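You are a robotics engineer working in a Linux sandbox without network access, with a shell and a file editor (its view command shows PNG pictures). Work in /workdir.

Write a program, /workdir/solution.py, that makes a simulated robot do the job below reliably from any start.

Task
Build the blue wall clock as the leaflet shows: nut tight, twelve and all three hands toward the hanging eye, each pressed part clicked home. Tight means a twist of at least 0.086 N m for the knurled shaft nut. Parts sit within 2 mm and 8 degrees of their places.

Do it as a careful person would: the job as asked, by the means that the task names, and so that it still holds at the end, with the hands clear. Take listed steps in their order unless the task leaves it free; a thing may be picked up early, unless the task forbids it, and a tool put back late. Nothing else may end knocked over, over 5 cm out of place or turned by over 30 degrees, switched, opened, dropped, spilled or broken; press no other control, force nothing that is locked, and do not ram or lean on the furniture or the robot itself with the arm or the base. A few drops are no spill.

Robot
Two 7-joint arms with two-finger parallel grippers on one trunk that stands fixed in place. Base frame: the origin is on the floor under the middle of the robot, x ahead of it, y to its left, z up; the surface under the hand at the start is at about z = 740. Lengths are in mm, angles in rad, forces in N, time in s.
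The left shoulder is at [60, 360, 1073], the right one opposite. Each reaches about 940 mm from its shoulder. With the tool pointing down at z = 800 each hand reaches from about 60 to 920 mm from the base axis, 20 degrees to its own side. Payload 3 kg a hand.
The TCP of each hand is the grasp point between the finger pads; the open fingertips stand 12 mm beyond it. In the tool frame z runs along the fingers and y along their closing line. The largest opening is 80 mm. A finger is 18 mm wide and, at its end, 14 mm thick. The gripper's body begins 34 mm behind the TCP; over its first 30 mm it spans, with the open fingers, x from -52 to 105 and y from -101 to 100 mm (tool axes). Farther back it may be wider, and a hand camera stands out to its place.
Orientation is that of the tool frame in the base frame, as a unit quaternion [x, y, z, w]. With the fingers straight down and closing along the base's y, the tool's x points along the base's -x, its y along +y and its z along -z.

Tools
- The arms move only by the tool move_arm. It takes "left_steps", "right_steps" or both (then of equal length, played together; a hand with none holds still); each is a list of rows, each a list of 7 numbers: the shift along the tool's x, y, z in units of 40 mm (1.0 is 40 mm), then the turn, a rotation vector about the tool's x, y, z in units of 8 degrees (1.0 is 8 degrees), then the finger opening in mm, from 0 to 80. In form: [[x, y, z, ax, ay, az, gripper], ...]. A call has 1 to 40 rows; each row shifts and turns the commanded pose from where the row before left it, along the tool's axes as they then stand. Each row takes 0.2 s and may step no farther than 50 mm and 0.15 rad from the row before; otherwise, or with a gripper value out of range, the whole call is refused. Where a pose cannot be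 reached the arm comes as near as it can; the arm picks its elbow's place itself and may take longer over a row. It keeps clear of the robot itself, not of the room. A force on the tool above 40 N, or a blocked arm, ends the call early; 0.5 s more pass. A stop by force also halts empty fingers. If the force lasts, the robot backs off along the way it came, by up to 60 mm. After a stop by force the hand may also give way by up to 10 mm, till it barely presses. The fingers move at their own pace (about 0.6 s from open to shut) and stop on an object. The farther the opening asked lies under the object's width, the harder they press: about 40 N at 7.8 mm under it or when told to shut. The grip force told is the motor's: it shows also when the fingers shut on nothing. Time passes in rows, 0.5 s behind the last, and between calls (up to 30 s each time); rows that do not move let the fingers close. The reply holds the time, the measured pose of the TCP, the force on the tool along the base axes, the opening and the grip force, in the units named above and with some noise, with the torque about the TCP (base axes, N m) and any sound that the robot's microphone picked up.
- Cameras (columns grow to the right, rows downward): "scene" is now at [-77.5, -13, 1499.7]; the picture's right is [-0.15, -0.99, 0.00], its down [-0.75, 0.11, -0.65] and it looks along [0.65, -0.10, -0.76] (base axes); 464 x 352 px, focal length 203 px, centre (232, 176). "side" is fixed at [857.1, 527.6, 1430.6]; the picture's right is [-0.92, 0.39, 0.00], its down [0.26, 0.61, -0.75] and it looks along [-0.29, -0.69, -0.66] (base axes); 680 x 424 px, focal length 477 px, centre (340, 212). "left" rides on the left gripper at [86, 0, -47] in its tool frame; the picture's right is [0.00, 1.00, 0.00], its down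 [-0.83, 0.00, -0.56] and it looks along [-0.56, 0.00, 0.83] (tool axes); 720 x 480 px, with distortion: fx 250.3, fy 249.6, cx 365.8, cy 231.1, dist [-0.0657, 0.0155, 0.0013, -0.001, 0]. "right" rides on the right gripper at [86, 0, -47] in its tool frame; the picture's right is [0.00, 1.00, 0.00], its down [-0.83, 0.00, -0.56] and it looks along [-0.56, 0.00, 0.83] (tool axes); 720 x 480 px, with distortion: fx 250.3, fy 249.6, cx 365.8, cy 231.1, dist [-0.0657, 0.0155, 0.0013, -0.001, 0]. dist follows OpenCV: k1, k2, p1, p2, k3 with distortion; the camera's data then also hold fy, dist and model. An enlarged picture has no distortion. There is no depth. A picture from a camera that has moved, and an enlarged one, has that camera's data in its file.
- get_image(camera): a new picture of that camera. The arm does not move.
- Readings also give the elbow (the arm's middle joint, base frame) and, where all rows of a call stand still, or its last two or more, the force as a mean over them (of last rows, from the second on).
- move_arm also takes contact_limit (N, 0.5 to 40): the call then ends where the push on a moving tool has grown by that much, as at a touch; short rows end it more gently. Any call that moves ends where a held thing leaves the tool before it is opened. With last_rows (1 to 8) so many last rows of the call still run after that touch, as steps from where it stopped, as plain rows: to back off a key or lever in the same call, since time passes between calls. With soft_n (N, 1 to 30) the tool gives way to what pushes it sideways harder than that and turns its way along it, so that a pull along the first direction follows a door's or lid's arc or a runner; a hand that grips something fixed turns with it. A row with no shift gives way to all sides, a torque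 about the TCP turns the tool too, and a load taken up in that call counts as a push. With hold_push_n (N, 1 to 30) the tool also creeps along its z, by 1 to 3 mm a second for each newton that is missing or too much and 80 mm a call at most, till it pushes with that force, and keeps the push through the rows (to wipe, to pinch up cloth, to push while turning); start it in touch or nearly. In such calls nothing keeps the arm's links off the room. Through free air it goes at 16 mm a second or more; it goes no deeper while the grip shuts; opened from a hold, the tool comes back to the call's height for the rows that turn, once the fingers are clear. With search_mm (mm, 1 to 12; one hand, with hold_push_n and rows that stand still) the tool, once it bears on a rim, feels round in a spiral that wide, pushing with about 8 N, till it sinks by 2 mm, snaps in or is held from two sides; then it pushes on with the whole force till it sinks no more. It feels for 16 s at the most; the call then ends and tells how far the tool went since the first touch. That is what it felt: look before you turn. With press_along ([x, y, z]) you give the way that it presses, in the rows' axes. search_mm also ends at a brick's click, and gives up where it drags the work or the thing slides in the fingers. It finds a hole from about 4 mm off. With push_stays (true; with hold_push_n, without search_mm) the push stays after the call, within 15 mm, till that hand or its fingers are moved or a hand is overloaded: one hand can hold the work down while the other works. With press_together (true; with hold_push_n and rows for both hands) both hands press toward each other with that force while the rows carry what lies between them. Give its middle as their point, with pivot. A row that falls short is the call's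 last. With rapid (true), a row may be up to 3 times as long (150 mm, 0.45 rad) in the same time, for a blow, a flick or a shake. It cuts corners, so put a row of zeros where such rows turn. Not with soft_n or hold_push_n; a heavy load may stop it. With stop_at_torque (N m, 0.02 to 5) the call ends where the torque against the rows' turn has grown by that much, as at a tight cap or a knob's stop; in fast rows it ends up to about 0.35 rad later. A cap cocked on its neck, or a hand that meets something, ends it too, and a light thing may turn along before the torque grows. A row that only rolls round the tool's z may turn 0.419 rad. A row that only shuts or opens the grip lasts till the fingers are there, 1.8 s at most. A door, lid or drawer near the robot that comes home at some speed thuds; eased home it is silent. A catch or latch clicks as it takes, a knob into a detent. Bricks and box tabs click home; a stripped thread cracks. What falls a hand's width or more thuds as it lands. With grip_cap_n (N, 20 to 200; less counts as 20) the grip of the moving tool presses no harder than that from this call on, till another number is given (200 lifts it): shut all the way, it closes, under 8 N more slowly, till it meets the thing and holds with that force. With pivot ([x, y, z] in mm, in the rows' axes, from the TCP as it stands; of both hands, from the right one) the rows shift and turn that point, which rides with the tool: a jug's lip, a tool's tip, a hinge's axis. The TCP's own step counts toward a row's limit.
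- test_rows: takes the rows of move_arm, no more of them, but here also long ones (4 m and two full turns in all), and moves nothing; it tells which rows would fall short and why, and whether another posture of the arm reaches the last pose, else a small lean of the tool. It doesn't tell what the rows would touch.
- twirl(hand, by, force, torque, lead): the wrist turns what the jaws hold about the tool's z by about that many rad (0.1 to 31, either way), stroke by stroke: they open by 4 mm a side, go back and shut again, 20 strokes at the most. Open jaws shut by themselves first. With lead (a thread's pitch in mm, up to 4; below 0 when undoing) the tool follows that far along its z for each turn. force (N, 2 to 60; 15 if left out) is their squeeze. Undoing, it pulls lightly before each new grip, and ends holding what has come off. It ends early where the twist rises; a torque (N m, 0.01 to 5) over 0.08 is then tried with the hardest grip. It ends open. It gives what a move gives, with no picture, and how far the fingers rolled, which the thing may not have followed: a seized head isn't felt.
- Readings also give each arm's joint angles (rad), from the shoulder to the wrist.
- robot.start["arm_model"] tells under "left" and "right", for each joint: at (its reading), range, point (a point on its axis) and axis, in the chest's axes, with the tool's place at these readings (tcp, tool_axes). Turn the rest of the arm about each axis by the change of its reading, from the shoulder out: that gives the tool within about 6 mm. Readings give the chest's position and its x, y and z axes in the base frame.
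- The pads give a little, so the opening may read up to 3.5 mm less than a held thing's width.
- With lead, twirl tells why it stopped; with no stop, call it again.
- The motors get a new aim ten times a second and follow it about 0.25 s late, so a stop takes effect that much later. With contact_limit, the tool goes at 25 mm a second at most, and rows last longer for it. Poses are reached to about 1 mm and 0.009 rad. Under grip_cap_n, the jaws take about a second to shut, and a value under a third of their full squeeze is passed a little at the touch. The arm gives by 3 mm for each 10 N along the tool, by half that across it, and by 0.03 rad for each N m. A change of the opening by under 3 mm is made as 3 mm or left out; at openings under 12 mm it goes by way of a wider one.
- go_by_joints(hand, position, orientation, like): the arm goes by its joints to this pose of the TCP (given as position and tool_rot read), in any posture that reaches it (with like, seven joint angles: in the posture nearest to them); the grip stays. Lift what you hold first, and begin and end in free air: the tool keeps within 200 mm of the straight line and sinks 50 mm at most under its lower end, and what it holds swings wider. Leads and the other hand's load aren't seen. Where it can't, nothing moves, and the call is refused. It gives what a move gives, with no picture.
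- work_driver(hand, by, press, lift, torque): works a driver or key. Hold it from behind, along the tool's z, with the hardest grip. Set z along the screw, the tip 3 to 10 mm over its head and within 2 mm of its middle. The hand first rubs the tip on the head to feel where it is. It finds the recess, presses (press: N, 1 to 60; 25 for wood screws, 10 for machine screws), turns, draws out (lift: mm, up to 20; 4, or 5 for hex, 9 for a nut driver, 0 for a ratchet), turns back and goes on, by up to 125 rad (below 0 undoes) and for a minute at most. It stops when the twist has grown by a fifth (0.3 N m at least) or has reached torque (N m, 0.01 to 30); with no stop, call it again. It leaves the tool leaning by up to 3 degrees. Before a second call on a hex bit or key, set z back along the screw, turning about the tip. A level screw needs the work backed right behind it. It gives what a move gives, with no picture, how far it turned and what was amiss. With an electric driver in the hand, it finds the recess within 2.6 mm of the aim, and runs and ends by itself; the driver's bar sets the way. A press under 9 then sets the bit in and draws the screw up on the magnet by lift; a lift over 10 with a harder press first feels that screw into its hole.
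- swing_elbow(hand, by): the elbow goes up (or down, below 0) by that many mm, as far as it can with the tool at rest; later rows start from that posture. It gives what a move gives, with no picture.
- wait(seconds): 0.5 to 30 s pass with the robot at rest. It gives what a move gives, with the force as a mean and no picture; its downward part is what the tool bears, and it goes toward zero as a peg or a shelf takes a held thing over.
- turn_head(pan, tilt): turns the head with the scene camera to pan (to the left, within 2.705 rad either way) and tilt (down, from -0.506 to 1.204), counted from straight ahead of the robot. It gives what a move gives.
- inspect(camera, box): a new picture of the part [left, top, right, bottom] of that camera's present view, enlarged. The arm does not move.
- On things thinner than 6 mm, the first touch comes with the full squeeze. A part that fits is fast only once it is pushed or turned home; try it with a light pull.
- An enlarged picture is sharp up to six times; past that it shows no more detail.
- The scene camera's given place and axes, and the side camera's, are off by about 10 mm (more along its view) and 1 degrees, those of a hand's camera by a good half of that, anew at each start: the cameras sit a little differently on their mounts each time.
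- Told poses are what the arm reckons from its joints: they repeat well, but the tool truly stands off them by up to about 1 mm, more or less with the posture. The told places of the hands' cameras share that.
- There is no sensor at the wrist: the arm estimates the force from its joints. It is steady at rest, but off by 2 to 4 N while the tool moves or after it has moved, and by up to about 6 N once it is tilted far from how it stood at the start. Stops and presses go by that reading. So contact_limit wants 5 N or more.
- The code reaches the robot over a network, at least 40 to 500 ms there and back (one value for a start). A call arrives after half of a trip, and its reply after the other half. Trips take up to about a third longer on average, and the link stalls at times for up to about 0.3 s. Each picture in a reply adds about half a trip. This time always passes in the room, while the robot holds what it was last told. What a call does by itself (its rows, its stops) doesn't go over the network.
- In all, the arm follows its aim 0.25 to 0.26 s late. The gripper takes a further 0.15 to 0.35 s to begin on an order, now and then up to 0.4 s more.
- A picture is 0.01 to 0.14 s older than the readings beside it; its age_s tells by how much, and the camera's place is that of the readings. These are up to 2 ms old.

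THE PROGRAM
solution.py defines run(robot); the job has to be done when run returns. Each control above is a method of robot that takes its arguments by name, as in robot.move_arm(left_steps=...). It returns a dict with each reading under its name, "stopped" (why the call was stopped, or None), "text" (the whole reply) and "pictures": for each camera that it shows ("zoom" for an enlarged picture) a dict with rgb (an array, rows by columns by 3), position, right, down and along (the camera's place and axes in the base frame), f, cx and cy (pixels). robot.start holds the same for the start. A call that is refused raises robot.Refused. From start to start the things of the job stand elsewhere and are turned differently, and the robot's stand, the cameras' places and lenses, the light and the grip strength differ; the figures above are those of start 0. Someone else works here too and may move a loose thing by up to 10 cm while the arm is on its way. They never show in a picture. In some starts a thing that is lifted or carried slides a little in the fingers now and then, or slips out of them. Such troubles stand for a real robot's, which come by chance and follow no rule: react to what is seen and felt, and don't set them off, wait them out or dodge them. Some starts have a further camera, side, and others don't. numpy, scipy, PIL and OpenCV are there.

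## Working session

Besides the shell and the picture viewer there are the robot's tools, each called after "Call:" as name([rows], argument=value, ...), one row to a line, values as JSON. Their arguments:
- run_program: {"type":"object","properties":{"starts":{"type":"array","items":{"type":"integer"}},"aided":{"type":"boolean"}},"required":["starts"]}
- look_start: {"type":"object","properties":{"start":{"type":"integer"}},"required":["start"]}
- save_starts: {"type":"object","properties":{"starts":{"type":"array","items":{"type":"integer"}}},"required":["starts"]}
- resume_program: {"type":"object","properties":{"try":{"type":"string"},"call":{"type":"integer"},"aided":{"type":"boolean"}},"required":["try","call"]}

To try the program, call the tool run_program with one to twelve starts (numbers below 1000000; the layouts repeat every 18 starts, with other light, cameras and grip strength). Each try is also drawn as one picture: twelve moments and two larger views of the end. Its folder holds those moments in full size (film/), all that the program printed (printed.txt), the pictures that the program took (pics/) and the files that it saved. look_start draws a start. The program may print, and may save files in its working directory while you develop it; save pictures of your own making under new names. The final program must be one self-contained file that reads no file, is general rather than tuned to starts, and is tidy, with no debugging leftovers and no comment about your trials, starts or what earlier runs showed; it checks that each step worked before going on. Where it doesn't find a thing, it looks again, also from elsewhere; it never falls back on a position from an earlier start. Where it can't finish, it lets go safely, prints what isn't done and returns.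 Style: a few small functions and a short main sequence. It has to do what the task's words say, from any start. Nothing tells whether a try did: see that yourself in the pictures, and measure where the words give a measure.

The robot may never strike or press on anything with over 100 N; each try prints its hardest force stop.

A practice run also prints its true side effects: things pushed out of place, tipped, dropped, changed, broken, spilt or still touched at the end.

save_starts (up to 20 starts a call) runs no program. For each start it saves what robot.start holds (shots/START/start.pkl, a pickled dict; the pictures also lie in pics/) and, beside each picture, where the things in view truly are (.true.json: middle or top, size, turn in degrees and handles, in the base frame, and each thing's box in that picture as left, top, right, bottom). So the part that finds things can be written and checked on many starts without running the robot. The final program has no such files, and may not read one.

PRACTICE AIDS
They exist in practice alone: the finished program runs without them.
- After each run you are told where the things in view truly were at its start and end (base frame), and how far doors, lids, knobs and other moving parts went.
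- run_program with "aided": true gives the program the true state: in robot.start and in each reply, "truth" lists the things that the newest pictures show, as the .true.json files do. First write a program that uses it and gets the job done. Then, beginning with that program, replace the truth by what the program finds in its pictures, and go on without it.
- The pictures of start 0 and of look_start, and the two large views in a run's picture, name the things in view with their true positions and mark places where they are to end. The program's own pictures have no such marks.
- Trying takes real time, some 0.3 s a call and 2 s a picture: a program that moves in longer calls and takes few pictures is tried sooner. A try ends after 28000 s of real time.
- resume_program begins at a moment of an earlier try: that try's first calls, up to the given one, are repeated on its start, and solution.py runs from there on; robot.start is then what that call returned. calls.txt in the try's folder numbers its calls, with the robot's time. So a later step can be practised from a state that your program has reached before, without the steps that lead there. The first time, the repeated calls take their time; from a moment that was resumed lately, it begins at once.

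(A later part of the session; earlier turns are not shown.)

Call:
run_program(starts=[198,199,203,204,208,209,210,211,212,213,214,215], aided=true)

```text
start 198: the program ran to its end; ended at 2577 s after 1600 calls; force stops 4, the hardest at 54 N; side effects: none; picture: runs/024_start198/film.png
truly, at the start (base frame, mm): wooden clock case middle [750.0, -16.0, 751.0], turned -106.0 degrees; rubber shaft washer middle [560.0, 171.0, 760.0], turned -90.0 degrees; blue dial pan middle [715.0, 158.0, 760.0], turned -83.0 degrees; brass shaft washer middle [561.0, 116.0, 760.0], turned -90.0 degrees; quartz clock movement middle [579.0, -30.0, 759.0], turned 17.0 degrees; clock battery middle [458.0, 83.0, 747.0], turned -90.0 degrees; knurled shaft nut middle [561.0, 61.0, 762.0], turned -90.0 degrees; hour stud middle [554.0, -120.0, 761.0], turned -79.0 degrees; hour stud middle [510.0, -129.0, 761.0], turned -79.0 degrees; hour stud middle [562.0, -164.0, 761.0], turned -79.0 degrees; hour stud middle [519.0, -172.0, 761.0], turned -79.0 degrees; short clock hand middle [544.0, -221.0, 760.0], turned -79.0 degrees; long clock hand middle [563.0, -274.0, 760.0], turned -79.0 degrees; sweep hand middle [571.0, -328.0, 761.0], turned -79.0 degrees; glazed clock bezel middle [724.0, -310.0, 747.0], turned -89.0 degrees; washer board middle [560.0, 161.0, 750.0], turned -90.0 degrees
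truly, at the end (base frame, mm): wooden clock case middle [695.0, -75.0, 751.0], turned -131.0 degrees; rubber shaft washer middle [675.0, -48.0, 770.0], turned -108.0 degrees; blue dial pan middle [675.0, -48.0, 779.0], turned -107.0 degrees; brass shaft washer middle [675.0, -48.0, 773.0], turned -94.0 degrees; quartz clock movement middle [680.0, -49.0, 771.0], turned -107.0 degrees; clock battery middle [657.0, -43.0, 761.0], turned -107.0 degrees; knurled shaft nut middle [675.0, -48.0, 776.0], turned -152.0 degrees; hour stud middle [626.0, -33.0, 773.0], turned -123.0 degrees; hour stud middle [660.0, -97.0, 773.0], turned 0.0 degrees; hour stud middle [615.0, -89.0, 745.0], turned -18.0 degrees; hour stud middle [690.0, 1.0, 773.0], turned -21.0 degrees; short clock hand middle [689.0, -52.0, 782.0], turned -106.0 degrees; long clock hand middle [698.0, -55.0, 785.0], turned -107.0 degrees; sweep hand middle [694.0, -54.0, 789.0], turned -106.0 degrees; glazed clock bezel middle [675.0, -48.0, 789.0], turned -106.0 degrees; damaged dark wheel middle [620.0, -520.0, 787.0], turned -90.0 degrees
movement: it is not where it was
stud at 3: injected
stud at 3: it is not seen in its seat
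stud at 3: it has not clicked
stud at 9: injected
stud at 9: the fingers do not get down beside it
stud at 9: it is not where it was
stud at 9: it is not where it was
stud at 9: it is not where it was
stud at 9: it is not where it was
stud at 9: it is not where it was
stud at 9: the fingers do not get down beside it
short hand: injected
short hand: the fingers do not get down beside it
short hand: the fingers do not get down beside it
short hand: the fingers do not get down beside it
short hand: the fingers do not get down beside it
short hand: the fingers do not get down beside it
short hand: the fingers do not get down beside it
short hand: the fingers do not get down beside it
short hand: the clock is not where it was
long hand: it is not where it was
sweep hand: it is not where it was
sweep hand: injected
sweep hand: it has not clicked
sweep hand: it is not where it was
sweep hand: it is not where it was
sweep hand: it is not where it was
The clock is built.

start 199: the program ran to its end; ended at 1651 s after 1266 calls; force stops 9, the hardest at 49 N; side effects: none; picture: runs/024_start199/film.png
truly, at the start (base frame, mm): wooden clock case middle [644.0, 10.0, 751.0], turned -83.0 degrees; rubber shaft washer middle [464.0, 222.0, 760.0], turned -88.0 degrees; blue dial pan middle [636.0, 198.0, 760.0], turned -78.0 degrees; brass shaft washer middle [466.0, 167.0, 760.0], turned -88.0 degrees; quartz clock movement middle [478.0, 29.0, 759.0], turned -87.0 degrees; clock battery middle [416.0, 348.0, 754.0], turned 90.0 degrees; knurled shaft nut middle [468.0, 112.0, 762.0], turned -88.0 degrees; hour stud middle [498.0, -48.0, 761.0], turned -95.0 degrees; hour stud middle [454.0, -44.0, 761.0], turned -95.0 degrees; hour stud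 middle [494.0, -92.0, 761.0], turned -95.0 degrees; hour stud middle [450.0, -88.0, 761.0], turned -95.0 degrees; short clock hand middle [460.0, -142.0, 760.0], turned -95.0 degrees; long clock hand middle [464.0, -198.0, 760.0], turned -95.0 degrees; sweep hand middle [456.0, -252.0, 761.0], turned -95.0 degrees; glazed clock bezel middle [649.0, -227.0, 747.0], turned 120.0 degrees; washer board middle [464.0, 212.0, 750.0], turned -88.0 degrees
truly, at the end (base frame, mm): wooden clock case middle [674.0, -28.0, 751.0], turned -127.0 degrees; rubber shaft washer middle [663.0, -19.0, 763.0], turned -154.0 degrees; blue dial pan middle [663.0, -20.0, 772.0], turned -127.0 degrees; brass shaft washer middle [663.0, -20.0, 766.0], turned -142.0 degrees; quartz clock movement middle [667.0, -22.0, 764.0], turned -127.0 degrees; clock battery middle [648.0, -8.0, 754.0], turned -128.0 degrees; knurled shaft nut middle [663.0, -19.0, 769.0], turned -179.0 degrees; hour stud middle [694.0, 21.0, 766.0], turned -72.0 degrees; hour stud middle [632.0, -60.0, 766.0], turned 158.0 degrees; hour stud middle [704.0, -50.0, 766.0], turned -88.0 degrees; hour stud middle [622.0, 11.0, 766.0], turned -161.0 degrees; short clock hand middle [648.0, -41.0, 766.0], turned 23.0 degrees; long clock hand middle [682.0, -33.0, 778.0], turned -126.0 degrees; sweep hand middle [679.0, -31.0, 782.0], turned -127.0 degrees; glazed clock bezel middle [663.0, -20.0, 782.0], turned -127.0 degrees; knurled pillar nut middle [585.0, -573.0, 827.0], turned -90.0 degrees
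stud at 3: injected
stud at 3: the fingers do not get down beside it
stud at 3: the fingers do not get down beside it
stud at 3: the fingers do not get down beside it
stud at 3: the fingers do not get down beside it
short hand: injected
short hand: it is not seen in its seat
short hand: it is not where it was
short hand: it lies so that it cannot be taken
short hand: it lies so that it cannot be taken
short hand: the fingers do not get down beside it
short hand: it lies so that it cannot be taken
short hand: it lies so that it cannot be taken
short hand: the fingers do not get down beside it
short hand: the fingers do not get down beside it
short hand: the fingers do not get down beside it
GAVE UP short hand the short hand is not fast in its place
long hand: injected
bezel: injected
The clock is built.

start 203: the program ran to its end; ended at 827 s after 561 calls; force stops 1, the hardest at 40 N; side effects: none; picture: runs/024_start203/film.png
truly, at the start (base frame, mm): wooden clock case middle [729.0, 135.0, 751.0], turned -90.0 degrees; rubber shaft washer middle [548.0, 343.0, 760.0], turned -87.0 degrees; blue dial pan middle [725.0, 360.0, 760.0], turned -76.0 degrees; brass shaft washer middle [551.0, 288.0, 760.0], turned -87.0 degrees; quartz clock movement middle [585.0, 115.0, 759.0], turned -34.0 degrees; clock battery middle [588.0, 513.0, 747.0], turned 81.0 degrees; knurled shaft nut middle [553.0, 233.0, 762.0], turned -87.0 degrees; hour stud middle [540.0, 11.0, 761.0], turned -89.0 degrees; hour stud middle [496.0, 9.0, 761.0], turned -89.0 degrees; hour stud middle [542.0, -33.0, 761.0], turned -89.0 degrees; hour stud middle [498.0, -35.0, 761.0], turned -89.0 degrees; short clock hand middle [514.0, -87.0, 760.0], turned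 -89.0 degrees; long clock hand middle [524.0, -142.0, 760.0], turned -89.0 degrees; sweep hand middle [522.0, -197.0, 761.0], turned -89.0 degrees; glazed clock bezel middle [774.0, -80.0, 747.0], turned -174.0 degrees; washer board middle [549.0, 333.0, 750.0], turned -87.0 degrees
truly, at the end (base frame, mm): wooden clock case middle [721.0, 130.0, 751.0], turned -87.0 degrees; rubber shaft washer middle [708.0, 129.0, 763.0], turned -101.0 degrees; blue dial pan middle [707.0, 129.0, 772.0], turned -87.0 degrees; brass shaft washer middle [689.0, 136.0, 766.0], turned 114.0 degrees; quartz clock movement middle [713.0, 129.0, 764.0], turned -87.0 degrees; clock battery middle [689.0, 128.0, 754.0], turned -87.0 degrees; knurled shaft nut middle [553.0, 233.0, 762.0], turned -87.0 degrees; hour stud middle [540.0, 11.0, 761.0], turned -89.0 degrees; hour stud middle [496.0, 9.0, 761.0], turned -89.0 degrees; hour stud middle [542.0, -33.0, 761.0], turned -89.0 degrees; hour stud middle [498.0, -35.0, 761.0], turned -89.0 degrees; short clock hand middle [514.0, -87.0, 760.0], turned -89.0 degrees; long clock hand middle [524.0, -142.0, 760.0], turned -89.0 degrees; sweep hand middle [522.0, -197.0, 761.0], turned -89.0 degrees; glazed clock bezel middle [774.0, -80.0, 747.0], turned -174.0 degrees; knurled pillar nut middle [685.0, -473.0, 827.0], turned -90.0 degrees
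brass washer: it has left the fingers
brass washer: it lies otherwise than thought
brass washer: the fingers did not close on it
brass washer: the fingers did not close on it
brass washer: the fingers did not close on it
brass washer: it lies otherwise than thought
brass washer: it lies otherwise than thought
brass washer: it lies otherwise than thought
brass washer: it has left the fingers
brass washer: the fingers did not close on it
brass washer: it lies otherwise than thought
Stopped: the brass washer is not fast in its place. Not done: brass washer, nut, stud at 12, stud at 3, stud at 6, stud at 9, short hand, long hand, sweep hand, bezel

start 204: the program ran to its end; ended at 1988 s after 1335 calls; force stops 2, the hardest at 43 N; side effects: none; picture: runs/024_start204/film.png
truly, at the start (base frame, mm): wooden clock case middle [743.0, 89.0, 751.0], turned -74.0 degrees; rubber shaft washer middle [549.0, 394.0, 760.0], turned -91.0 degrees; blue dial pan middle [766.0, 329.0, 760.0], turned -105.0 degrees; brass shaft washer middle [548.0, 339.0, 760.0], turned -91.0 degrees; quartz clock movement middle [585.0, 120.0, 759.0], turned -81.0 degrees; clock battery middle [598.0, 397.0, 756.0], turned 13.0 degrees; knurled shaft nut middle [547.0, 284.0, 762.0], turned -91.0 degrees; hour stud middle [544.0, 15.0, 761.0], turned -88.0 degrees; hour stud middle [500.0, 13.0, 761.0], turned -88.0 degrees; hour stud middle [545.0, -29.0, 761.0], turned -88.0 degrees; hour stud middle [501.0, -31.0, 761.0], turned -88.0 degrees; short clock hand middle [518.0, -83.0, 760.0], turned -88.0 degrees; long clock hand middle [529.0, -137.0, 760.0], turned -88.0 degrees; sweep hand middle [528.0, -193.0, 761.0], turned -88.0 degrees; glazed clock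 bezel middle [733.0, -154.0, 747.0], turned 128.0 degrees; hands board middle [526.0, -98.0, 750.0], turned -88.0 degrees
truly, at the end (base frame, mm): wooden clock case middle [742.0, 94.0, 751.0], turned -75.0 degrees; rubber shaft washer middle [730.0, 91.0, 763.0], turned -121.0 degrees; blue dial pan middle [729.0, 91.0, 772.0], turned -75.0 degrees; brass shaft washer middle [729.0, 91.0, 766.0], turned -107.0 degrees; quartz clock movement middle [734.0, 92.0, 764.0], turned -75.0 degrees; clock battery middle [711.0, 86.0, 754.0], turned -76.0 degrees; knurled shaft nut middle [729.0, 91.0, 769.0], turned -134.0 degrees; hour stud middle [716.0, 140.0, 766.0], turned -135.0 degrees; hour stud middle [778.0, 104.0, 766.0], turned -27.0 degrees; hour stud middle [743.0, 41.0, 766.0], turned -116.0 degrees; hour stud middle [680.0, 77.0, 766.0], turned -28.0 degrees; short clock hand middle [743.0, 94.0, 775.0], turned -78.0 degrees; long clock hand middle [752.0, 97.0, 778.0], turned -75.0 degrees; sweep hand middle [747.0, 84.0, 767.0], turned 111.0 degrees; glazed clock bezel middle [729.0, 91.0, 782.0], turned 104.0 degrees; knurled pillar nut middle [685.0, -473.0, 827.0], turned -90.0 degrees
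stud at 6: it has not clicked
short hand: injected
sweep hand: injected
sweep hand: it is not seen in its seat
sweep hand: the fingers do not get down beside it
sweep hand: the fingers do not get down beside it
sweep hand: the fingers do not get down beside it
sweep hand: the fingers do not get down beside it
sweep hand: the fingers do not get down beside it
sweep hand: the fingers do not get down beside it
sweep hand: the fingers do not get down beside it
sweep hand: the fingers do not get down beside it
sweep hand: the fingers do not get down beside it
GAVE UP sweep hand the sweep hand is not fast in its place
bezel: injected
The clock is built.

start 208: the program ran to its end; ended at 825 s after 591 calls; force stops 16, the hardest at 53 N; side effects: none; picture: runs/024_start208/film.png
truly, at the start (base frame, mm): wooden clock case middle [799.0, 23.0, 751.0], turned -91.0 degrees; rubber shaft washer middle [606.0, 294.0, 760.0], turned -105.0 degrees; blue dial pan middle [804.0, 201.0, 760.0], turned -119.0 degrees; brass shaft washer middle [592.0, 241.0, 760.0], turned -105.0 degrees; quartz clock movement middle [637.0, -2.0, 759.0], turned 165.0 degrees; clock battery middle [553.0, 270.0, 756.0], turned -83.0 degrees; knurled shaft nut middle [577.0, 188.0, 762.0], turned -105.0 degrees; hour stud middle [590.0, -81.0, 761.0], turned -91.0 degrees; hour stud middle [546.0, -80.0, 761.0], turned -91.0 degrees; hour stud middle [590.0, -125.0, 761.0], turned -91.0 degrees; hour stud middle [546.0, -124.0, 761.0], turned -91.0 degrees; short clock hand middle [560.0, -178.0, 760.0], turned -91.0 degrees; long clock hand middle [568.0, -233.0, 760.0], turned -91.0 degrees; sweep hand middle [563.0, -288.0, 761.0], turned -91.0 degrees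; glazed clock bezel middle [792.0, -224.0, 747.0], turned -46.0 degrees; washer board middle [604.0, 284.0, 750.0], turned -105.0 degrees
truly, at the end (base frame, mm): wooden clock case middle [793.0, 59.0, 751.0], turned -113.0 degrees; rubber shaft washer middle [780.0, 115.0, 746.0], turned 115.0 degrees; blue dial pan middle [797.0, 199.0, 760.0], turned -104.0 degrees; brass shaft washer middle [592.0, 241.0, 760.0], turned -105.0 degrees; quartz clock movement middle [785.0, 63.0, 764.0], turned -112.0 degrees; clock battery middle [762.0, 72.0, 754.0], turned -113.0 degrees; knurled shaft nut middle [577.0, 188.0, 762.0], turned -105.0 degrees; hour stud middle [590.0, -81.0, 761.0], turned -91.0 degrees; hour stud middle [546.0, -80.0, 761.0], turned -91.0 degrees; hour stud middle [590.0, -125.0, 761.0], turned -91.0 degrees; hour stud middle [546.0, -124.0, 761.0], turned -91.0 degrees; short clock hand middle [560.0, -178.0, 760.0], turned -91.0 degrees; long clock hand middle [568.0, -233.0, 760.0], turned -91.0 degrees; sweep hand middle [563.0, -288.0, 761.0], turned -91.0 degrees; glazed clock bezel middle [792.0, -224.0, 747.0], turned -46.0 degrees; damaged dark wheel middle [670.0, -470.0, 787.0], turned -90.0 degrees
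rubber washer: injected
rubber washer: it is not seen in its seat
rubber washer: the fingers do not get down beside it
rubber washer: the fingers do not get down beside it
rubber washer: the fingers do not get down beside it
rubber washer: the fingers do not get down beside it
rubber washer: the fingers do not get down beside it
rubber washer: the fingers do not get down beside it
rubber washer: the fingers do not get down beside it
rubber washer: the fingers do not get down beside it
rubber washer: the fingers do not get down beside it
Stopped: the rubber washer is not fast in its place. Not done: rubber washer, dial, brass washer, nut, stud at 12, stud at 3, stud at 6, stud at 9, short hand, long hand, sweep hand, bezel

start 209: the program ran to its end; ended at 1207 s after 891 calls; force stops 1, the hardest at 44 N; side effects: none; picture: runs/024_start209/film.png
truly, at the start (base frame, mm): wooden clock case middle [765.0, 64.0, 751.0], turned -86.0 degrees; rubber shaft washer middle [547.0, 230.0, 760.0], turned -80.0 degrees; blue dial pan middle [761.0, 248.0, 760.0], turned -94.0 degrees; brass shaft washer middle [556.0, 176.0, 760.0], turned -80.0 degrees; quartz clock movement middle [543.0, -3.0, 759.0], turned -135.0 degrees; clock battery middle [595.0, 170.0, 756.0], turned -90.0 degrees; knurled shaft nut middle [566.0, 122.0, 762.0], turned -80.0 degrees; hour stud middle [569.0, -92.0, 761.0], turned -87.0 degrees; hour stud middle [526.0, -95.0, 761.0], turned -87.0 degrees; hour stud middle [572.0, -136.0, 761.0], turned -87.0 degrees; hour stud middle [528.0, -139.0, 761.0], turned -87.0 degrees; short clock hand middle [545.0, -191.0, 760.0], turned -87.0 degrees; long clock hand middle [557.0, -245.0, 760.0], turned -87.0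 degrees; sweep hand middle [556.0, -300.0, 761.0], turned -87.0 degrees; glazed clock bezel middle [736.0, -150.0, 747.0], turned -41.0 degrees; washer board middle [549.0, 220.0, 750.0], turned -80.0 degrees
truly, at the end (base frame, mm): wooden clock case middle [718.0, 72.0, 751.0], turned -88.0 degrees; rubber shaft washer middle [705.0, 72.0, 763.0], turned -94.0 degrees; blue dial pan middle [705.0, 72.0, 772.0], turned -89.0 degrees; brass shaft washer middle [705.0, 72.0, 766.0], turned -94.0 degrees; quartz clock movement middle [710.0, 72.0, 764.0], turned -89.0 degrees; clock battery middle [686.0, 71.0, 754.0], turned -90.0 degrees; knurled shaft nut middle [705.0, 71.0, 769.0], turned -108.0 degrees; hour stud middle [703.0, 123.0, 766.0], turned 168.0 degrees; hour stud middle [654.0, 70.0, 766.0], turned -39.0 degrees; hour stud middle [706.0, 21.0, 766.0], turned -130.0 degrees; hour stud middle [756.0, 73.0, 766.0], turned -39.0 degrees; short clock hand middle [719.0, 72.0, 775.0], turned -89.0 degrees; long clock hand middle [728.0, 72.0, 778.0], turned -90.0 degrees; sweep hand middle [725.0, 72.0, 782.0], turned -87.0 degrees; glazed clock bezel middle [705.0, 72.0, 782.0], turned 91.0 degrees; damaged dark wheel middle [620.0, -470.0, 787.0], turned -90.0 degrees
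stud at 9: injected
stud at 9: it is not seen in its seat
stud at 9: it is not where it was
sweep hand: injected
The clock is built.

start 210: the program ran to its end; ended at 1203 s after 917 calls; force stops 1, the hardest at 43 N; side effects: none; picture: runs/024_start210/film.png
truly, at the start (base frame, mm): wooden clock case middle [607.0, 100.0, 751.0], turned -76.0 degrees; rubber shaft washer middle [418.0, 299.0, 760.0], turned -88.0 degrees; blue dial pan middle [610.0, 314.0, 760.0], turned -72.0 degrees; brass shaft washer middle [421.0, 244.0, 760.0], turned -88.0 degrees; quartz clock movement middle [412.0, 58.0, 759.0], turned -92.0 degrees; clock battery middle [374.0, 274.0, 756.0], turned 109.0 degrees; knurled shaft nut middle [423.0, 189.0, 762.0], turned -88.0 degrees; hour stud middle [392.0, -21.0, 761.0], turned -90.0 degrees; hour stud middle [392.0, -65.0, 761.0], turned -90.0 degrees; hour stud middle [348.0, -65.0, 761.0], turned -90.0 degrees; short clock hand middle [362.0, -118.0, 760.0], turned -90.0 degrees; long clock hand middle [371.0, -173.0, 760.0], turned -90.0 degrees; sweep hand middle [367.0, -228.0, 761.0], turned -90.0 degrees; glazed clock bezel middle [522.0, -114.0, 747.0], turned -94.0 degrees; dial rest middle [610.0, 314.0, 746.0], turned -72.0 degrees; hands board middle [369.0, -133.0, 750.0], turned -90.0 degrees
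truly, at the end (base frame, mm): wooden clock case middle [610.0, 101.0, 751.0], turned -77.0 degrees; rubber shaft washer middle [597.0, 98.0, 763.0], turned -104.0 degrees; blue dial pan middle [597.0, 98.0, 772.0], turned -77.0 degrees; brass shaft washer middle [597.0, 98.0, 766.0], turned -98.0 degrees; quartz clock movement middle [602.0, 99.0, 764.0], turned -77.0 degrees; clock battery middle [578.0, 94.0, 754.0], turned -78.0 degrees; knurled shaft nut middle [597.0, 98.0, 769.0], turned -113.0 degrees; hour stud middle [608.0, 48.0, 766.0], turned -150.0 degrees; hour stud middle [586.0, 148.0, 766.0], turned -108.0 degrees; hour stud middle [647.0, 109.0, 766.0], turned -32.0 degrees; hour stud middle [547.0, 87.0, 766.0], turned -16.0 degrees; short clock hand middle [611.0, 101.0, 775.0], turned -77.0 degrees; long clock hand middle [620.0, 103.0, 778.0], turned -77.0 degrees; sweep hand middle [616.0, 102.0, 782.0], turned -77.0 degrees; glazed clock bezel middle [597.0, 98.0, 782.0], turned -78.0 degrees; knurled pillar nut middle [535.0, -523.0, 827.0], turned -90.0 degrees
movement: it has left the fingers
stud at 3: it has not clicked
short hand: injected
long hand: injected
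sweep hand: injected
sweep hand: the fingers do not get down beside it
sweep hand: the fingers do not get down beside it
bezel: injected
The clock is built.

start 211: the program ran to its end; ended at 1360 s after 993 calls; force stops 1, the hardest at 40 N; side effects: none; picture: runs/024_start211/film.png
truly, at the start (base frame, mm): wooden clock case middle [749.0, 116.0, 751.0], turned -98.0 degrees; rubber shaft washer middle [556.0, 346.0, 760.0], turned -93.0 degrees; blue dial pan middle [750.0, 366.0, 760.0], turned -101.0 degrees; brass shaft washer middle [553.0, 291.0, 760.0], turned -93.0 degrees; quartz clock movement middle [584.0, 134.0, 759.0], turned -107.0 degrees; clock battery middle [601.0, 507.0, 747.0], turned -140.0 degrees; knurled shaft nut middle [551.0, 236.0, 762.0], turned -93.0 degrees; hour stud middle [596.0, 44.0, 761.0], turned -102.0 degrees; hour stud middle [553.0, 53.0, 761.0], turned -102.0 degrees; hour stud middle [587.0, 1.0, 761.0], turned -102.0 degrees; hour stud middle [544.0, 10.0, 761.0], turned -102.0 degrees; short clock hand middle [547.0, -45.0, 760.0], turned -102.0 degrees; long clock hand middle [544.0, -100.0, 760.0], turned -102.0 degrees; sweep hand middle [529.0, -153.0, 761.0], turned -102.0 degrees; glazed clock bezel middle [738.0, -78.0, 747.0], turned 75.0 degrees; washer board middle [555.0, 336.0, 750.0], turned -93.0 degrees
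truly, at the end (base frame, mm): wooden clock case middle [724.0, 117.0, 751.0], turned -88.0 degrees; rubber shaft washer middle [710.0, 116.0, 763.0], turned -107.0 degrees; blue dial pan middle [710.0, 116.0, 772.0], turned -88.0 degrees; brass shaft washer middle [711.0, 116.0, 766.0], turned -94.0 degrees; quartz clock movement middle [715.0, 117.0, 764.0], turned -88.0 degrees; clock battery middle [691.0, 116.0, 755.0], turned -88.0 degrees; knurled shaft nut middle [710.0, 116.0, 769.0], turned -118.0 degrees; hour stud middle [761.0, 118.0, 766.0], turned 96.0 degrees; hour stud middle [708.0, 167.0, 766.0], turned -159.0 degrees; hour stud middle [712.0, 65.0, 766.0], turned -162.0 degrees; hour stud middle [659.0, 114.0, 766.0], turned -71.0 degrees; short clock hand middle [725.0, 117.0, 775.0], turned -88.0 degrees; long clock hand middle [734.0, 117.0, 778.0], turned -88.0 degrees; sweep hand middle [730.0, 117.0, 782.0], turned -87.0 degrees; glazed clock bezel middle [684.0, 210.0, 775.0], turned 97.0 degrees; knurled pillar nut middle [685.0, -473.0, 827.0], turned -90.0 degrees
movement: injected
battery: injected
brass washer: injected
stud at 12: injected
stud at 12: the fingers did not close on it
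stud at 12: the fingers did not close on it
stud at 12: it is not where it was
stud at 12: it has not clicked
stud at 3: injected
stud at 3: it is not seen in its seat
stud at 3: it is not where it was
bezel: injected
GAVE UP bezel the bezel is not to be seen
The clock is built.

start 212: the program ran to its end; ended at 597 s after 421 calls; force stops 0; side effects: none; picture: runs/024_start212/film.png
truly, at the start (base frame, mm): wooden clock case middle [726.0, 147.0, 751.0], turned -80.0 degrees; rubber shaft washer middle [538.0, 376.0, 760.0], turned -83.0 degrees; blue dial pan middle [719.0, 362.0, 760.0], turned -82.0 degrees; brass shaft washer middle [545.0, 322.0, 760.0], turned -83.0 degrees; quartz clock movement middle [568.0, 159.0, 759.0], turned 147.0 degrees; clock battery middle [604.0, 460.0, 747.0], turned -176.0 degrees; knurled shaft nut middle [552.0, 267.0, 762.0], turned -83.0 degrees; hour stud middle [561.0, 25.0, 761.0], turned -95.0 degrees; hour stud middle [518.0, 29.0, 761.0], turned -95.0 degrees; hour stud middle [558.0, -19.0, 761.0], turned -95.0 degrees; hour stud middle [514.0, -15.0, 761.0], turned -95.0 degrees; short clock hand middle [524.0, -69.0, 760.0], turned -95.0 degrees; long clock hand middle [529.0, -125.0, 760.0], turned -95.0 degrees; sweep hand middle [521.0, -179.0, 761.0], turned -95.0 degrees; glazed clock bezel middle [763.0, -111.0, 747.0], turned 162.0 degrees; hands board middle [530.0, -85.0, 750.0], turned -95.0 degrees
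truly, at the end (base frame, mm): wooden clock case middle [727.0, 150.0, 751.0], turned -78.0 degrees; rubber shaft washer middle [714.0, 148.0, 763.0], turned -99.0 degrees; blue dial pan middle [714.0, 147.0, 772.0], turned -78.0 degrees; brass shaft washer middle [714.0, 147.0, 766.0], turned -99.0 degrees; quartz clock movement middle [719.0, 148.0, 764.0], turned -78.0 degrees; clock battery middle [695.0, 143.0, 754.0], turned -80.0 degrees; knurled shaft nut middle [653.0, 193.0, 749.0], turned -135.0 degrees; hour stud middle [561.0, 25.0, 761.0], turned -95.0 degrees; hour stud middle [518.0, 29.0, 761.0], turned -95.0 degrees; hour stud middle [558.0, -19.0, 761.0], turned -95.0 degrees; hour stud middle [514.0, -15.0, 761.0], turned -95.0 degrees; short clock hand middle [524.0, -69.0, 760.0], turned -95.0 degrees; long clock hand middle [529.0, -125.0, 760.0], turned -95.0 degrees; sweep hand middle [521.0, -179.0, 761.0], turned -95.0 degrees; glazed clock bezel middle [763.0, -111.0, 747.0], turned 162.0 degrees; knurled pillar nut middle [685.0, -473.0, 827.0], turned -90.0 degrees
battery: injected
rubber washer: injected
dial: injected
brass washer: injected
nut: injected
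nut: the fingers did not close on it
nut: the right arm did not get through
nut: the left arm did not get through
nut: the fingers did not close on it
nut: the right arm did not get through
nut: the left arm did not get through
nut: it is not seen in its seat
nut: the left arm did not get through
nut: the left arm did not get through
nut: it is not seen in its seat
Stopped: the nut is not fast in its place. Not done: nut, stud at 12, stud at 3, stud at 6, stud at 9, short hand, long hand, sweep hand, bezel

start 213: the program ran to its end; ended at 1259 s after 1059 calls; force stops 0; side effects: none; picture: runs/024_start213/film.png
truly, at the start (base frame, mm): wooden clock case middle [639.0, -44.0, 751.0], turned -88.0 degrees; rubber shaft washer middle [458.0, 231.0, 760.0], turned -91.0 degrees; blue dial pan middle [605.0, 179.0, 760.0], turned -83.0 degrees; brass shaft washer middle [457.0, 176.0, 760.0], turned -91.0 degrees; quartz clock movement middle [430.0, -7.0, 759.0], turned -138.0 degrees; clock battery middle [559.0, 321.0, 747.0], turned 39.0 degrees; knurled shaft nut middle [456.0, 121.0, 762.0], turned -91.0 degrees; hour stud middle [469.0, -115.0, 761.0], turned -82.0 degrees; hour stud middle [426.0, -121.0, 761.0], turned -82.0 degrees; hour stud middle [476.0, -158.0, 761.0], turned -82.0 degrees; hour stud middle [432.0, -164.0, 761.0], turned -82.0 degrees; short clock hand middle [454.0, -215.0, 760.0], turned -82.0 degrees; long clock hand middle [470.0, -268.0, 760.0], turned -82.0 degrees; sweep hand middle [475.0, -323.0, 761.0], turned -82.0 degrees; glazed clock bezel middle [730.0, -268.0, 747.0], turned 84.0 degrees; dial rest middle [605.0, 179.0, 746.0], turned -83.0 degrees
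truly, at the end (base frame, mm): wooden clock case middle [645.0, -51.0, 751.0], turned -88.0 degrees; rubber shaft washer middle [632.0, -52.0, 764.0], turned -116.0 degrees; blue dial pan middle [631.0, -52.0, 773.0], turned -88.0 degrees; brass shaft washer middle [631.0, -52.0, 767.0], turned -105.0 degrees; quartz clock movement middle [636.0, -52.0, 765.0], turned -88.0 degrees; clock battery middle [612.0, -53.0, 755.0], turned -88.0 degrees; knurled shaft nut middle [631.0, -52.0, 771.0], turned -116.0 degrees; hour stud middle [580.0, -54.0, 767.0], turned -34.0 degrees; hour stud middle [629.0, -1.0, 767.0], turned -109.0 degrees; hour stud middle [633.0, -103.0, 767.0], turned -122.0 degrees; hour stud middle [682.0, -50.0, 767.0], turned -21.0 degrees; short clock hand middle [573.0, -93.0, 745.0], turned 121.0 degrees; long clock hand middle [655.0, -51.0, 779.0], turned -88.0 degrees; sweep hand middle [651.0, -51.0, 783.0], turned -88.0 degrees; glazed clock bezel middle [648.0, 27.0, 777.0], turned 100.0 degrees; knurled pillar nut middle [585.0, -573.0, 827.0], turned -90.0 degrees
battery: injected
dial: it has left the fingers
stud at 12: it has not clicked
short hand: injected
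short hand: the left arm did not get through
short hand: the right arm did not get through
short hand: the right arm did not get through
short hand: the left arm did not get through
short hand: the left arm did not get through
short hand: the left arm did not get through
short hand: the right arm did not get through
short hand: the left arm did not get through
short hand: the right arm did not get through
short hand: the left arm did not get through
GAVE UP short hand the short hand is not fast in its place
sweep hand: injected
bezel: injected
GAVE UP bezel the bezel is not to be seen
The clock is built.

start 214: the program ran to its end; ended at 1643 s after 1219 calls; force stops 1, the hardest at 43 N; side effects: none; picture: runs/024_start214/film.png
truly, at the start (base frame, mm): wooden clock case middle [563.0, 166.0, 751.0], turned 93.0 degrees; rubber shaft washer middle [410.0, 324.0, 760.0], turned -90.0 degrees; blue dial pan middle [566.0, 345.0, 760.0], turned -97.0 degrees; brass shaft washer middle [410.0, 269.0, 760.0], turned -90.0 degrees; quartz clock movement middle [403.0, 84.0, 759.0], turned -87.0 degrees; clock battery middle [332.0, 238.0, 747.0], turned 108.0 degrees; knurled shaft nut middle [410.0, 214.0, 762.0], turned -90.0 degrees; hour stud middle [413.0, -46.0, 761.0], turned -94.0 degrees; hour stud middle [369.0, -43.0, 761.0], turned -94.0 degrees; short clock hand middle [380.0, -97.0, 760.0], turned -94.0 degrees; long clock hand middle [385.0, -153.0, 760.0], turned -94.0 degrees; sweep hand middle [378.0, -207.0, 761.0], turned -94.0 degrees; glazed clock bezel middle [600.0, -56.0, 747.0], turned 110.0 degrees; dial rest middle [566.0, 345.0, 746.0], turned -97.0 degrees; washer board middle [410.0, 314.0, 750.0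], turned -90.0 degrees; long diver strap middle [475.0, 619.0, 761.0], turned -90.0 degrees
truly, at the end (base frame, mm): wooden clock case middle [565.0, 171.0, 751.0], turned 91.0 degrees; rubber shaft washer middle [578.0, 171.0, 763.0], turned -118.0 degrees; blue dial pan middle [578.0, 171.0, 772.0], turned 91.0 degrees; brass shaft washer middle [578.0, 171.0, 766.0], turned -91.0 degrees; quartz clock movement middle [573.0, 171.0, 764.0], turned 91.0 degrees; clock battery middle [597.0, 171.0, 754.0], turned 90.0 degrees; knurled shaft nut middle [578.0, 171.0, 769.0], turned -107.0 degrees; hour stud middle [577.0, 222.0, 766.0], turned -140.0 degrees; hour stud middle [629.0, 172.0, 766.0], turned -179.0 degrees; hour stud middle [527.0, 170.0, 766.0], turned -52.0 degrees; hour stud middle [579.0, 120.0, 766.0], turned -88.0 degrees; short clock hand middle [485.0, 49.0, 741.0], turned -4.0 degrees; long clock hand middle [555.0, 170.0, 778.0], turned 91.0 degrees; sweep hand middle [558.0, 171.0, 782.0], turned 89.0 degrees; glazed clock bezel middle [578.0, 171.0, 782.0], turned 91.0 degrees; knurled pillar nut middle [535.0, -473.0, 827.0], turned -90.0 degrees
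stud at 3: it has not clicked
stud at 6: injected
stud at 6: it is not seen in its seat
stud at 9: injected
short hand: injected
short hand: the fingers do not get down beside it
short hand: the fingers do not get down beside it
short hand: the fingers do not get down beside it
short hand: the fingers do not get down beside it
short hand: the fingers do not get down beside it
short hand: the fingers do not get down beside it
short hand: the fingers do not get down beside it
short hand: the fingers do not get down beside it
short hand: the fingers do not get down beside it
short hand: the fingers do not get down beside it
GAVE UP short hand the short hand is not fast in its place
long hand: it is not where it was
long hand: injected
sweep hand: it is not where it was
sweep hand: injected
bezel: injected
The clock is built.

start 215: the program ran to its end; ended at 1472 s after 993 calls; force stops 1, the hardest at 44 N; side effects: none; picture: runs/024_start215/film.png
truly, at the start (base frame, mm): wooden clock case middle [741.0, 108.0, 751.0], turned -89.0 degrees; rubber shaft washer middle [543.0, 352.0, 760.0], turned -98.0 degrees; blue dial pan middle [725.0, 303.0, 760.0], turned -99.0 degrees; brass shaft washer middle [535.0, 297.0, 760.0], turned -98.0 degrees; quartz clock movement middle [562.0, 145.0, 759.0], turned 38.0 degrees; clock battery middle [482.0, 390.0, 753.0], turned -10.0 degrees; knurled shaft nut middle [528.0, 243.0, 762.0], turned -98.0 degrees; hour stud middle [597.0, 52.0, 761.0], turned -87.0 degrees; hour stud middle [553.0, 49.0, 761.0], turned -87.0 degrees; hour stud middle [599.0, 8.0, 761.0], turned -87.0 degrees; hour stud middle [555.0, 5.0, 761.0], turned -87.0 degrees; short clock hand middle [573.0, -47.0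, 760.0], turned -87.0 degrees; long clock hand middle [585.0, -101.0, 760.0], turned -87.0 degrees; sweep hand middle [584.0, -156.0, 761.0], turned -87.0 degrees; glazed clock bezel middle [758.0, -148.0, 747.0], turned -169.0 degrees; hands board middle [581.0, -61.0, 750.0], turned -87.0 degrees
truly, at the end (base frame, mm): wooden clock case middle [739.0, 37.0, 751.0], turned -89.0 degrees; rubber shaft washer middle [725.0, 37.0, 763.0], turned -111.0 degrees; blue dial pan middle [725.0, 37.0, 772.0], turned -89.0 degrees; brass shaft washer middle [725.0, 36.0, 766.0], turned -110.0 degrees; quartz clock movement middle [730.0, 36.0, 764.0], turned -89.0 degrees; clock battery middle [707.0, 36.0, 754.0], turned -88.0 degrees; knurled shaft nut middle [725.0, 36.0, 769.0], turned -128.0 degrees; hour stud middle [726.0, -14.0, 766.0], turned -146.0 degrees; hour stud middle [776.0, 37.0, 766.0], turned -55.0 degrees; hour stud middle [724.0, 88.0, 766.0], turned 172.0 degrees; hour stud middle [674.0, 36.0, 766.0], turned -56.0 degrees; short clock hand middle [740.0, 37.0, 775.0], turned -89.0 degrees; long clock hand middle [749.0, 37.0, 778.0], turned -87.0 degrees; sweep hand middle [745.0, 37.0, 782.0], turned -89.0 degrees; glazed clock bezel middle [725.0, 37.0, 782.0], turned -88.0 degrees; knurled pillar nut middle [685.0, -473.0, 827.0], turned -90.0 degrees
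battery: injected
dial: it has left the fingers
brass washer: injected
stud at 9: injected
short hand: injected
short hand: the fingers do not get down beside it
short hand: the fingers do not get down beside it
short hand: the fingers do not get down beside it
short hand: the fingers do not get down beside it
short hand: the fingers do not get down beside it
short hand: the fingers do not get down beside it
short hand: the right arm did not get through
long hand: it is not where it was
sweep hand: it is not where it was
The clock is built.
```

```bash
cd /workdir && ls && wc -l src/* && cp -r src src_024
```

```text
__pycache__
at.sh
base.py
cmp2.py
dev.py
dialcal.pkl
dialmarks.pkl
dialmarks2.pkl
e1.py
e2.py
ed.py
f.sh
fing.pkl
fitb.py
fitb2.py
lay.py
lg.sh
lib.py
mk.sh
mock.py
mock2.py
mock3.py
mont.py
mounts.pkl
mx.sh
old
ov.py
pics
reach.py
replay.py
runs
sh.py
shots
solution.py
src
src_019
src_020
src_021
src_022
src_023
start0
studcases.pkl
sv.py
t1.py
t10.py
t11.py
t12.py
t13.py
t14.py
t15.py
t16.py
t17.py
t18.py
t19.py
t2.py
t20.py
t21.py
t22.py
t23.py
t24.py
t25.py
t26.py
t27.py
t28.py
t28b.py
t28c.py
t29.py
t3.py
t30.py
t31.py
t32.py
t33.py
t34.py
t35.py
t36.py
t37.py
t38.py
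t4.py
t5.py
t6.py
t7.py
t8.py
t9.py
tri.py
tri2.py
x1.py
x2.py
x3.py
x4.py
x5.py
x6.py
xh.py
y1.py
y2.py
y3.py
y4.py
y5.py
y6.py
y7.py
y8.py
  106 src/a_geom.py
  205 src/b_vision.py
   48 src/b_where.py
  125 src/c_models.py
  156 src/c_parts.py
  197 src/d_arm.py
  274 src/e_bench.py
  338 src/f_steps.py
  114 src/z_debug.py
 1563 total
```

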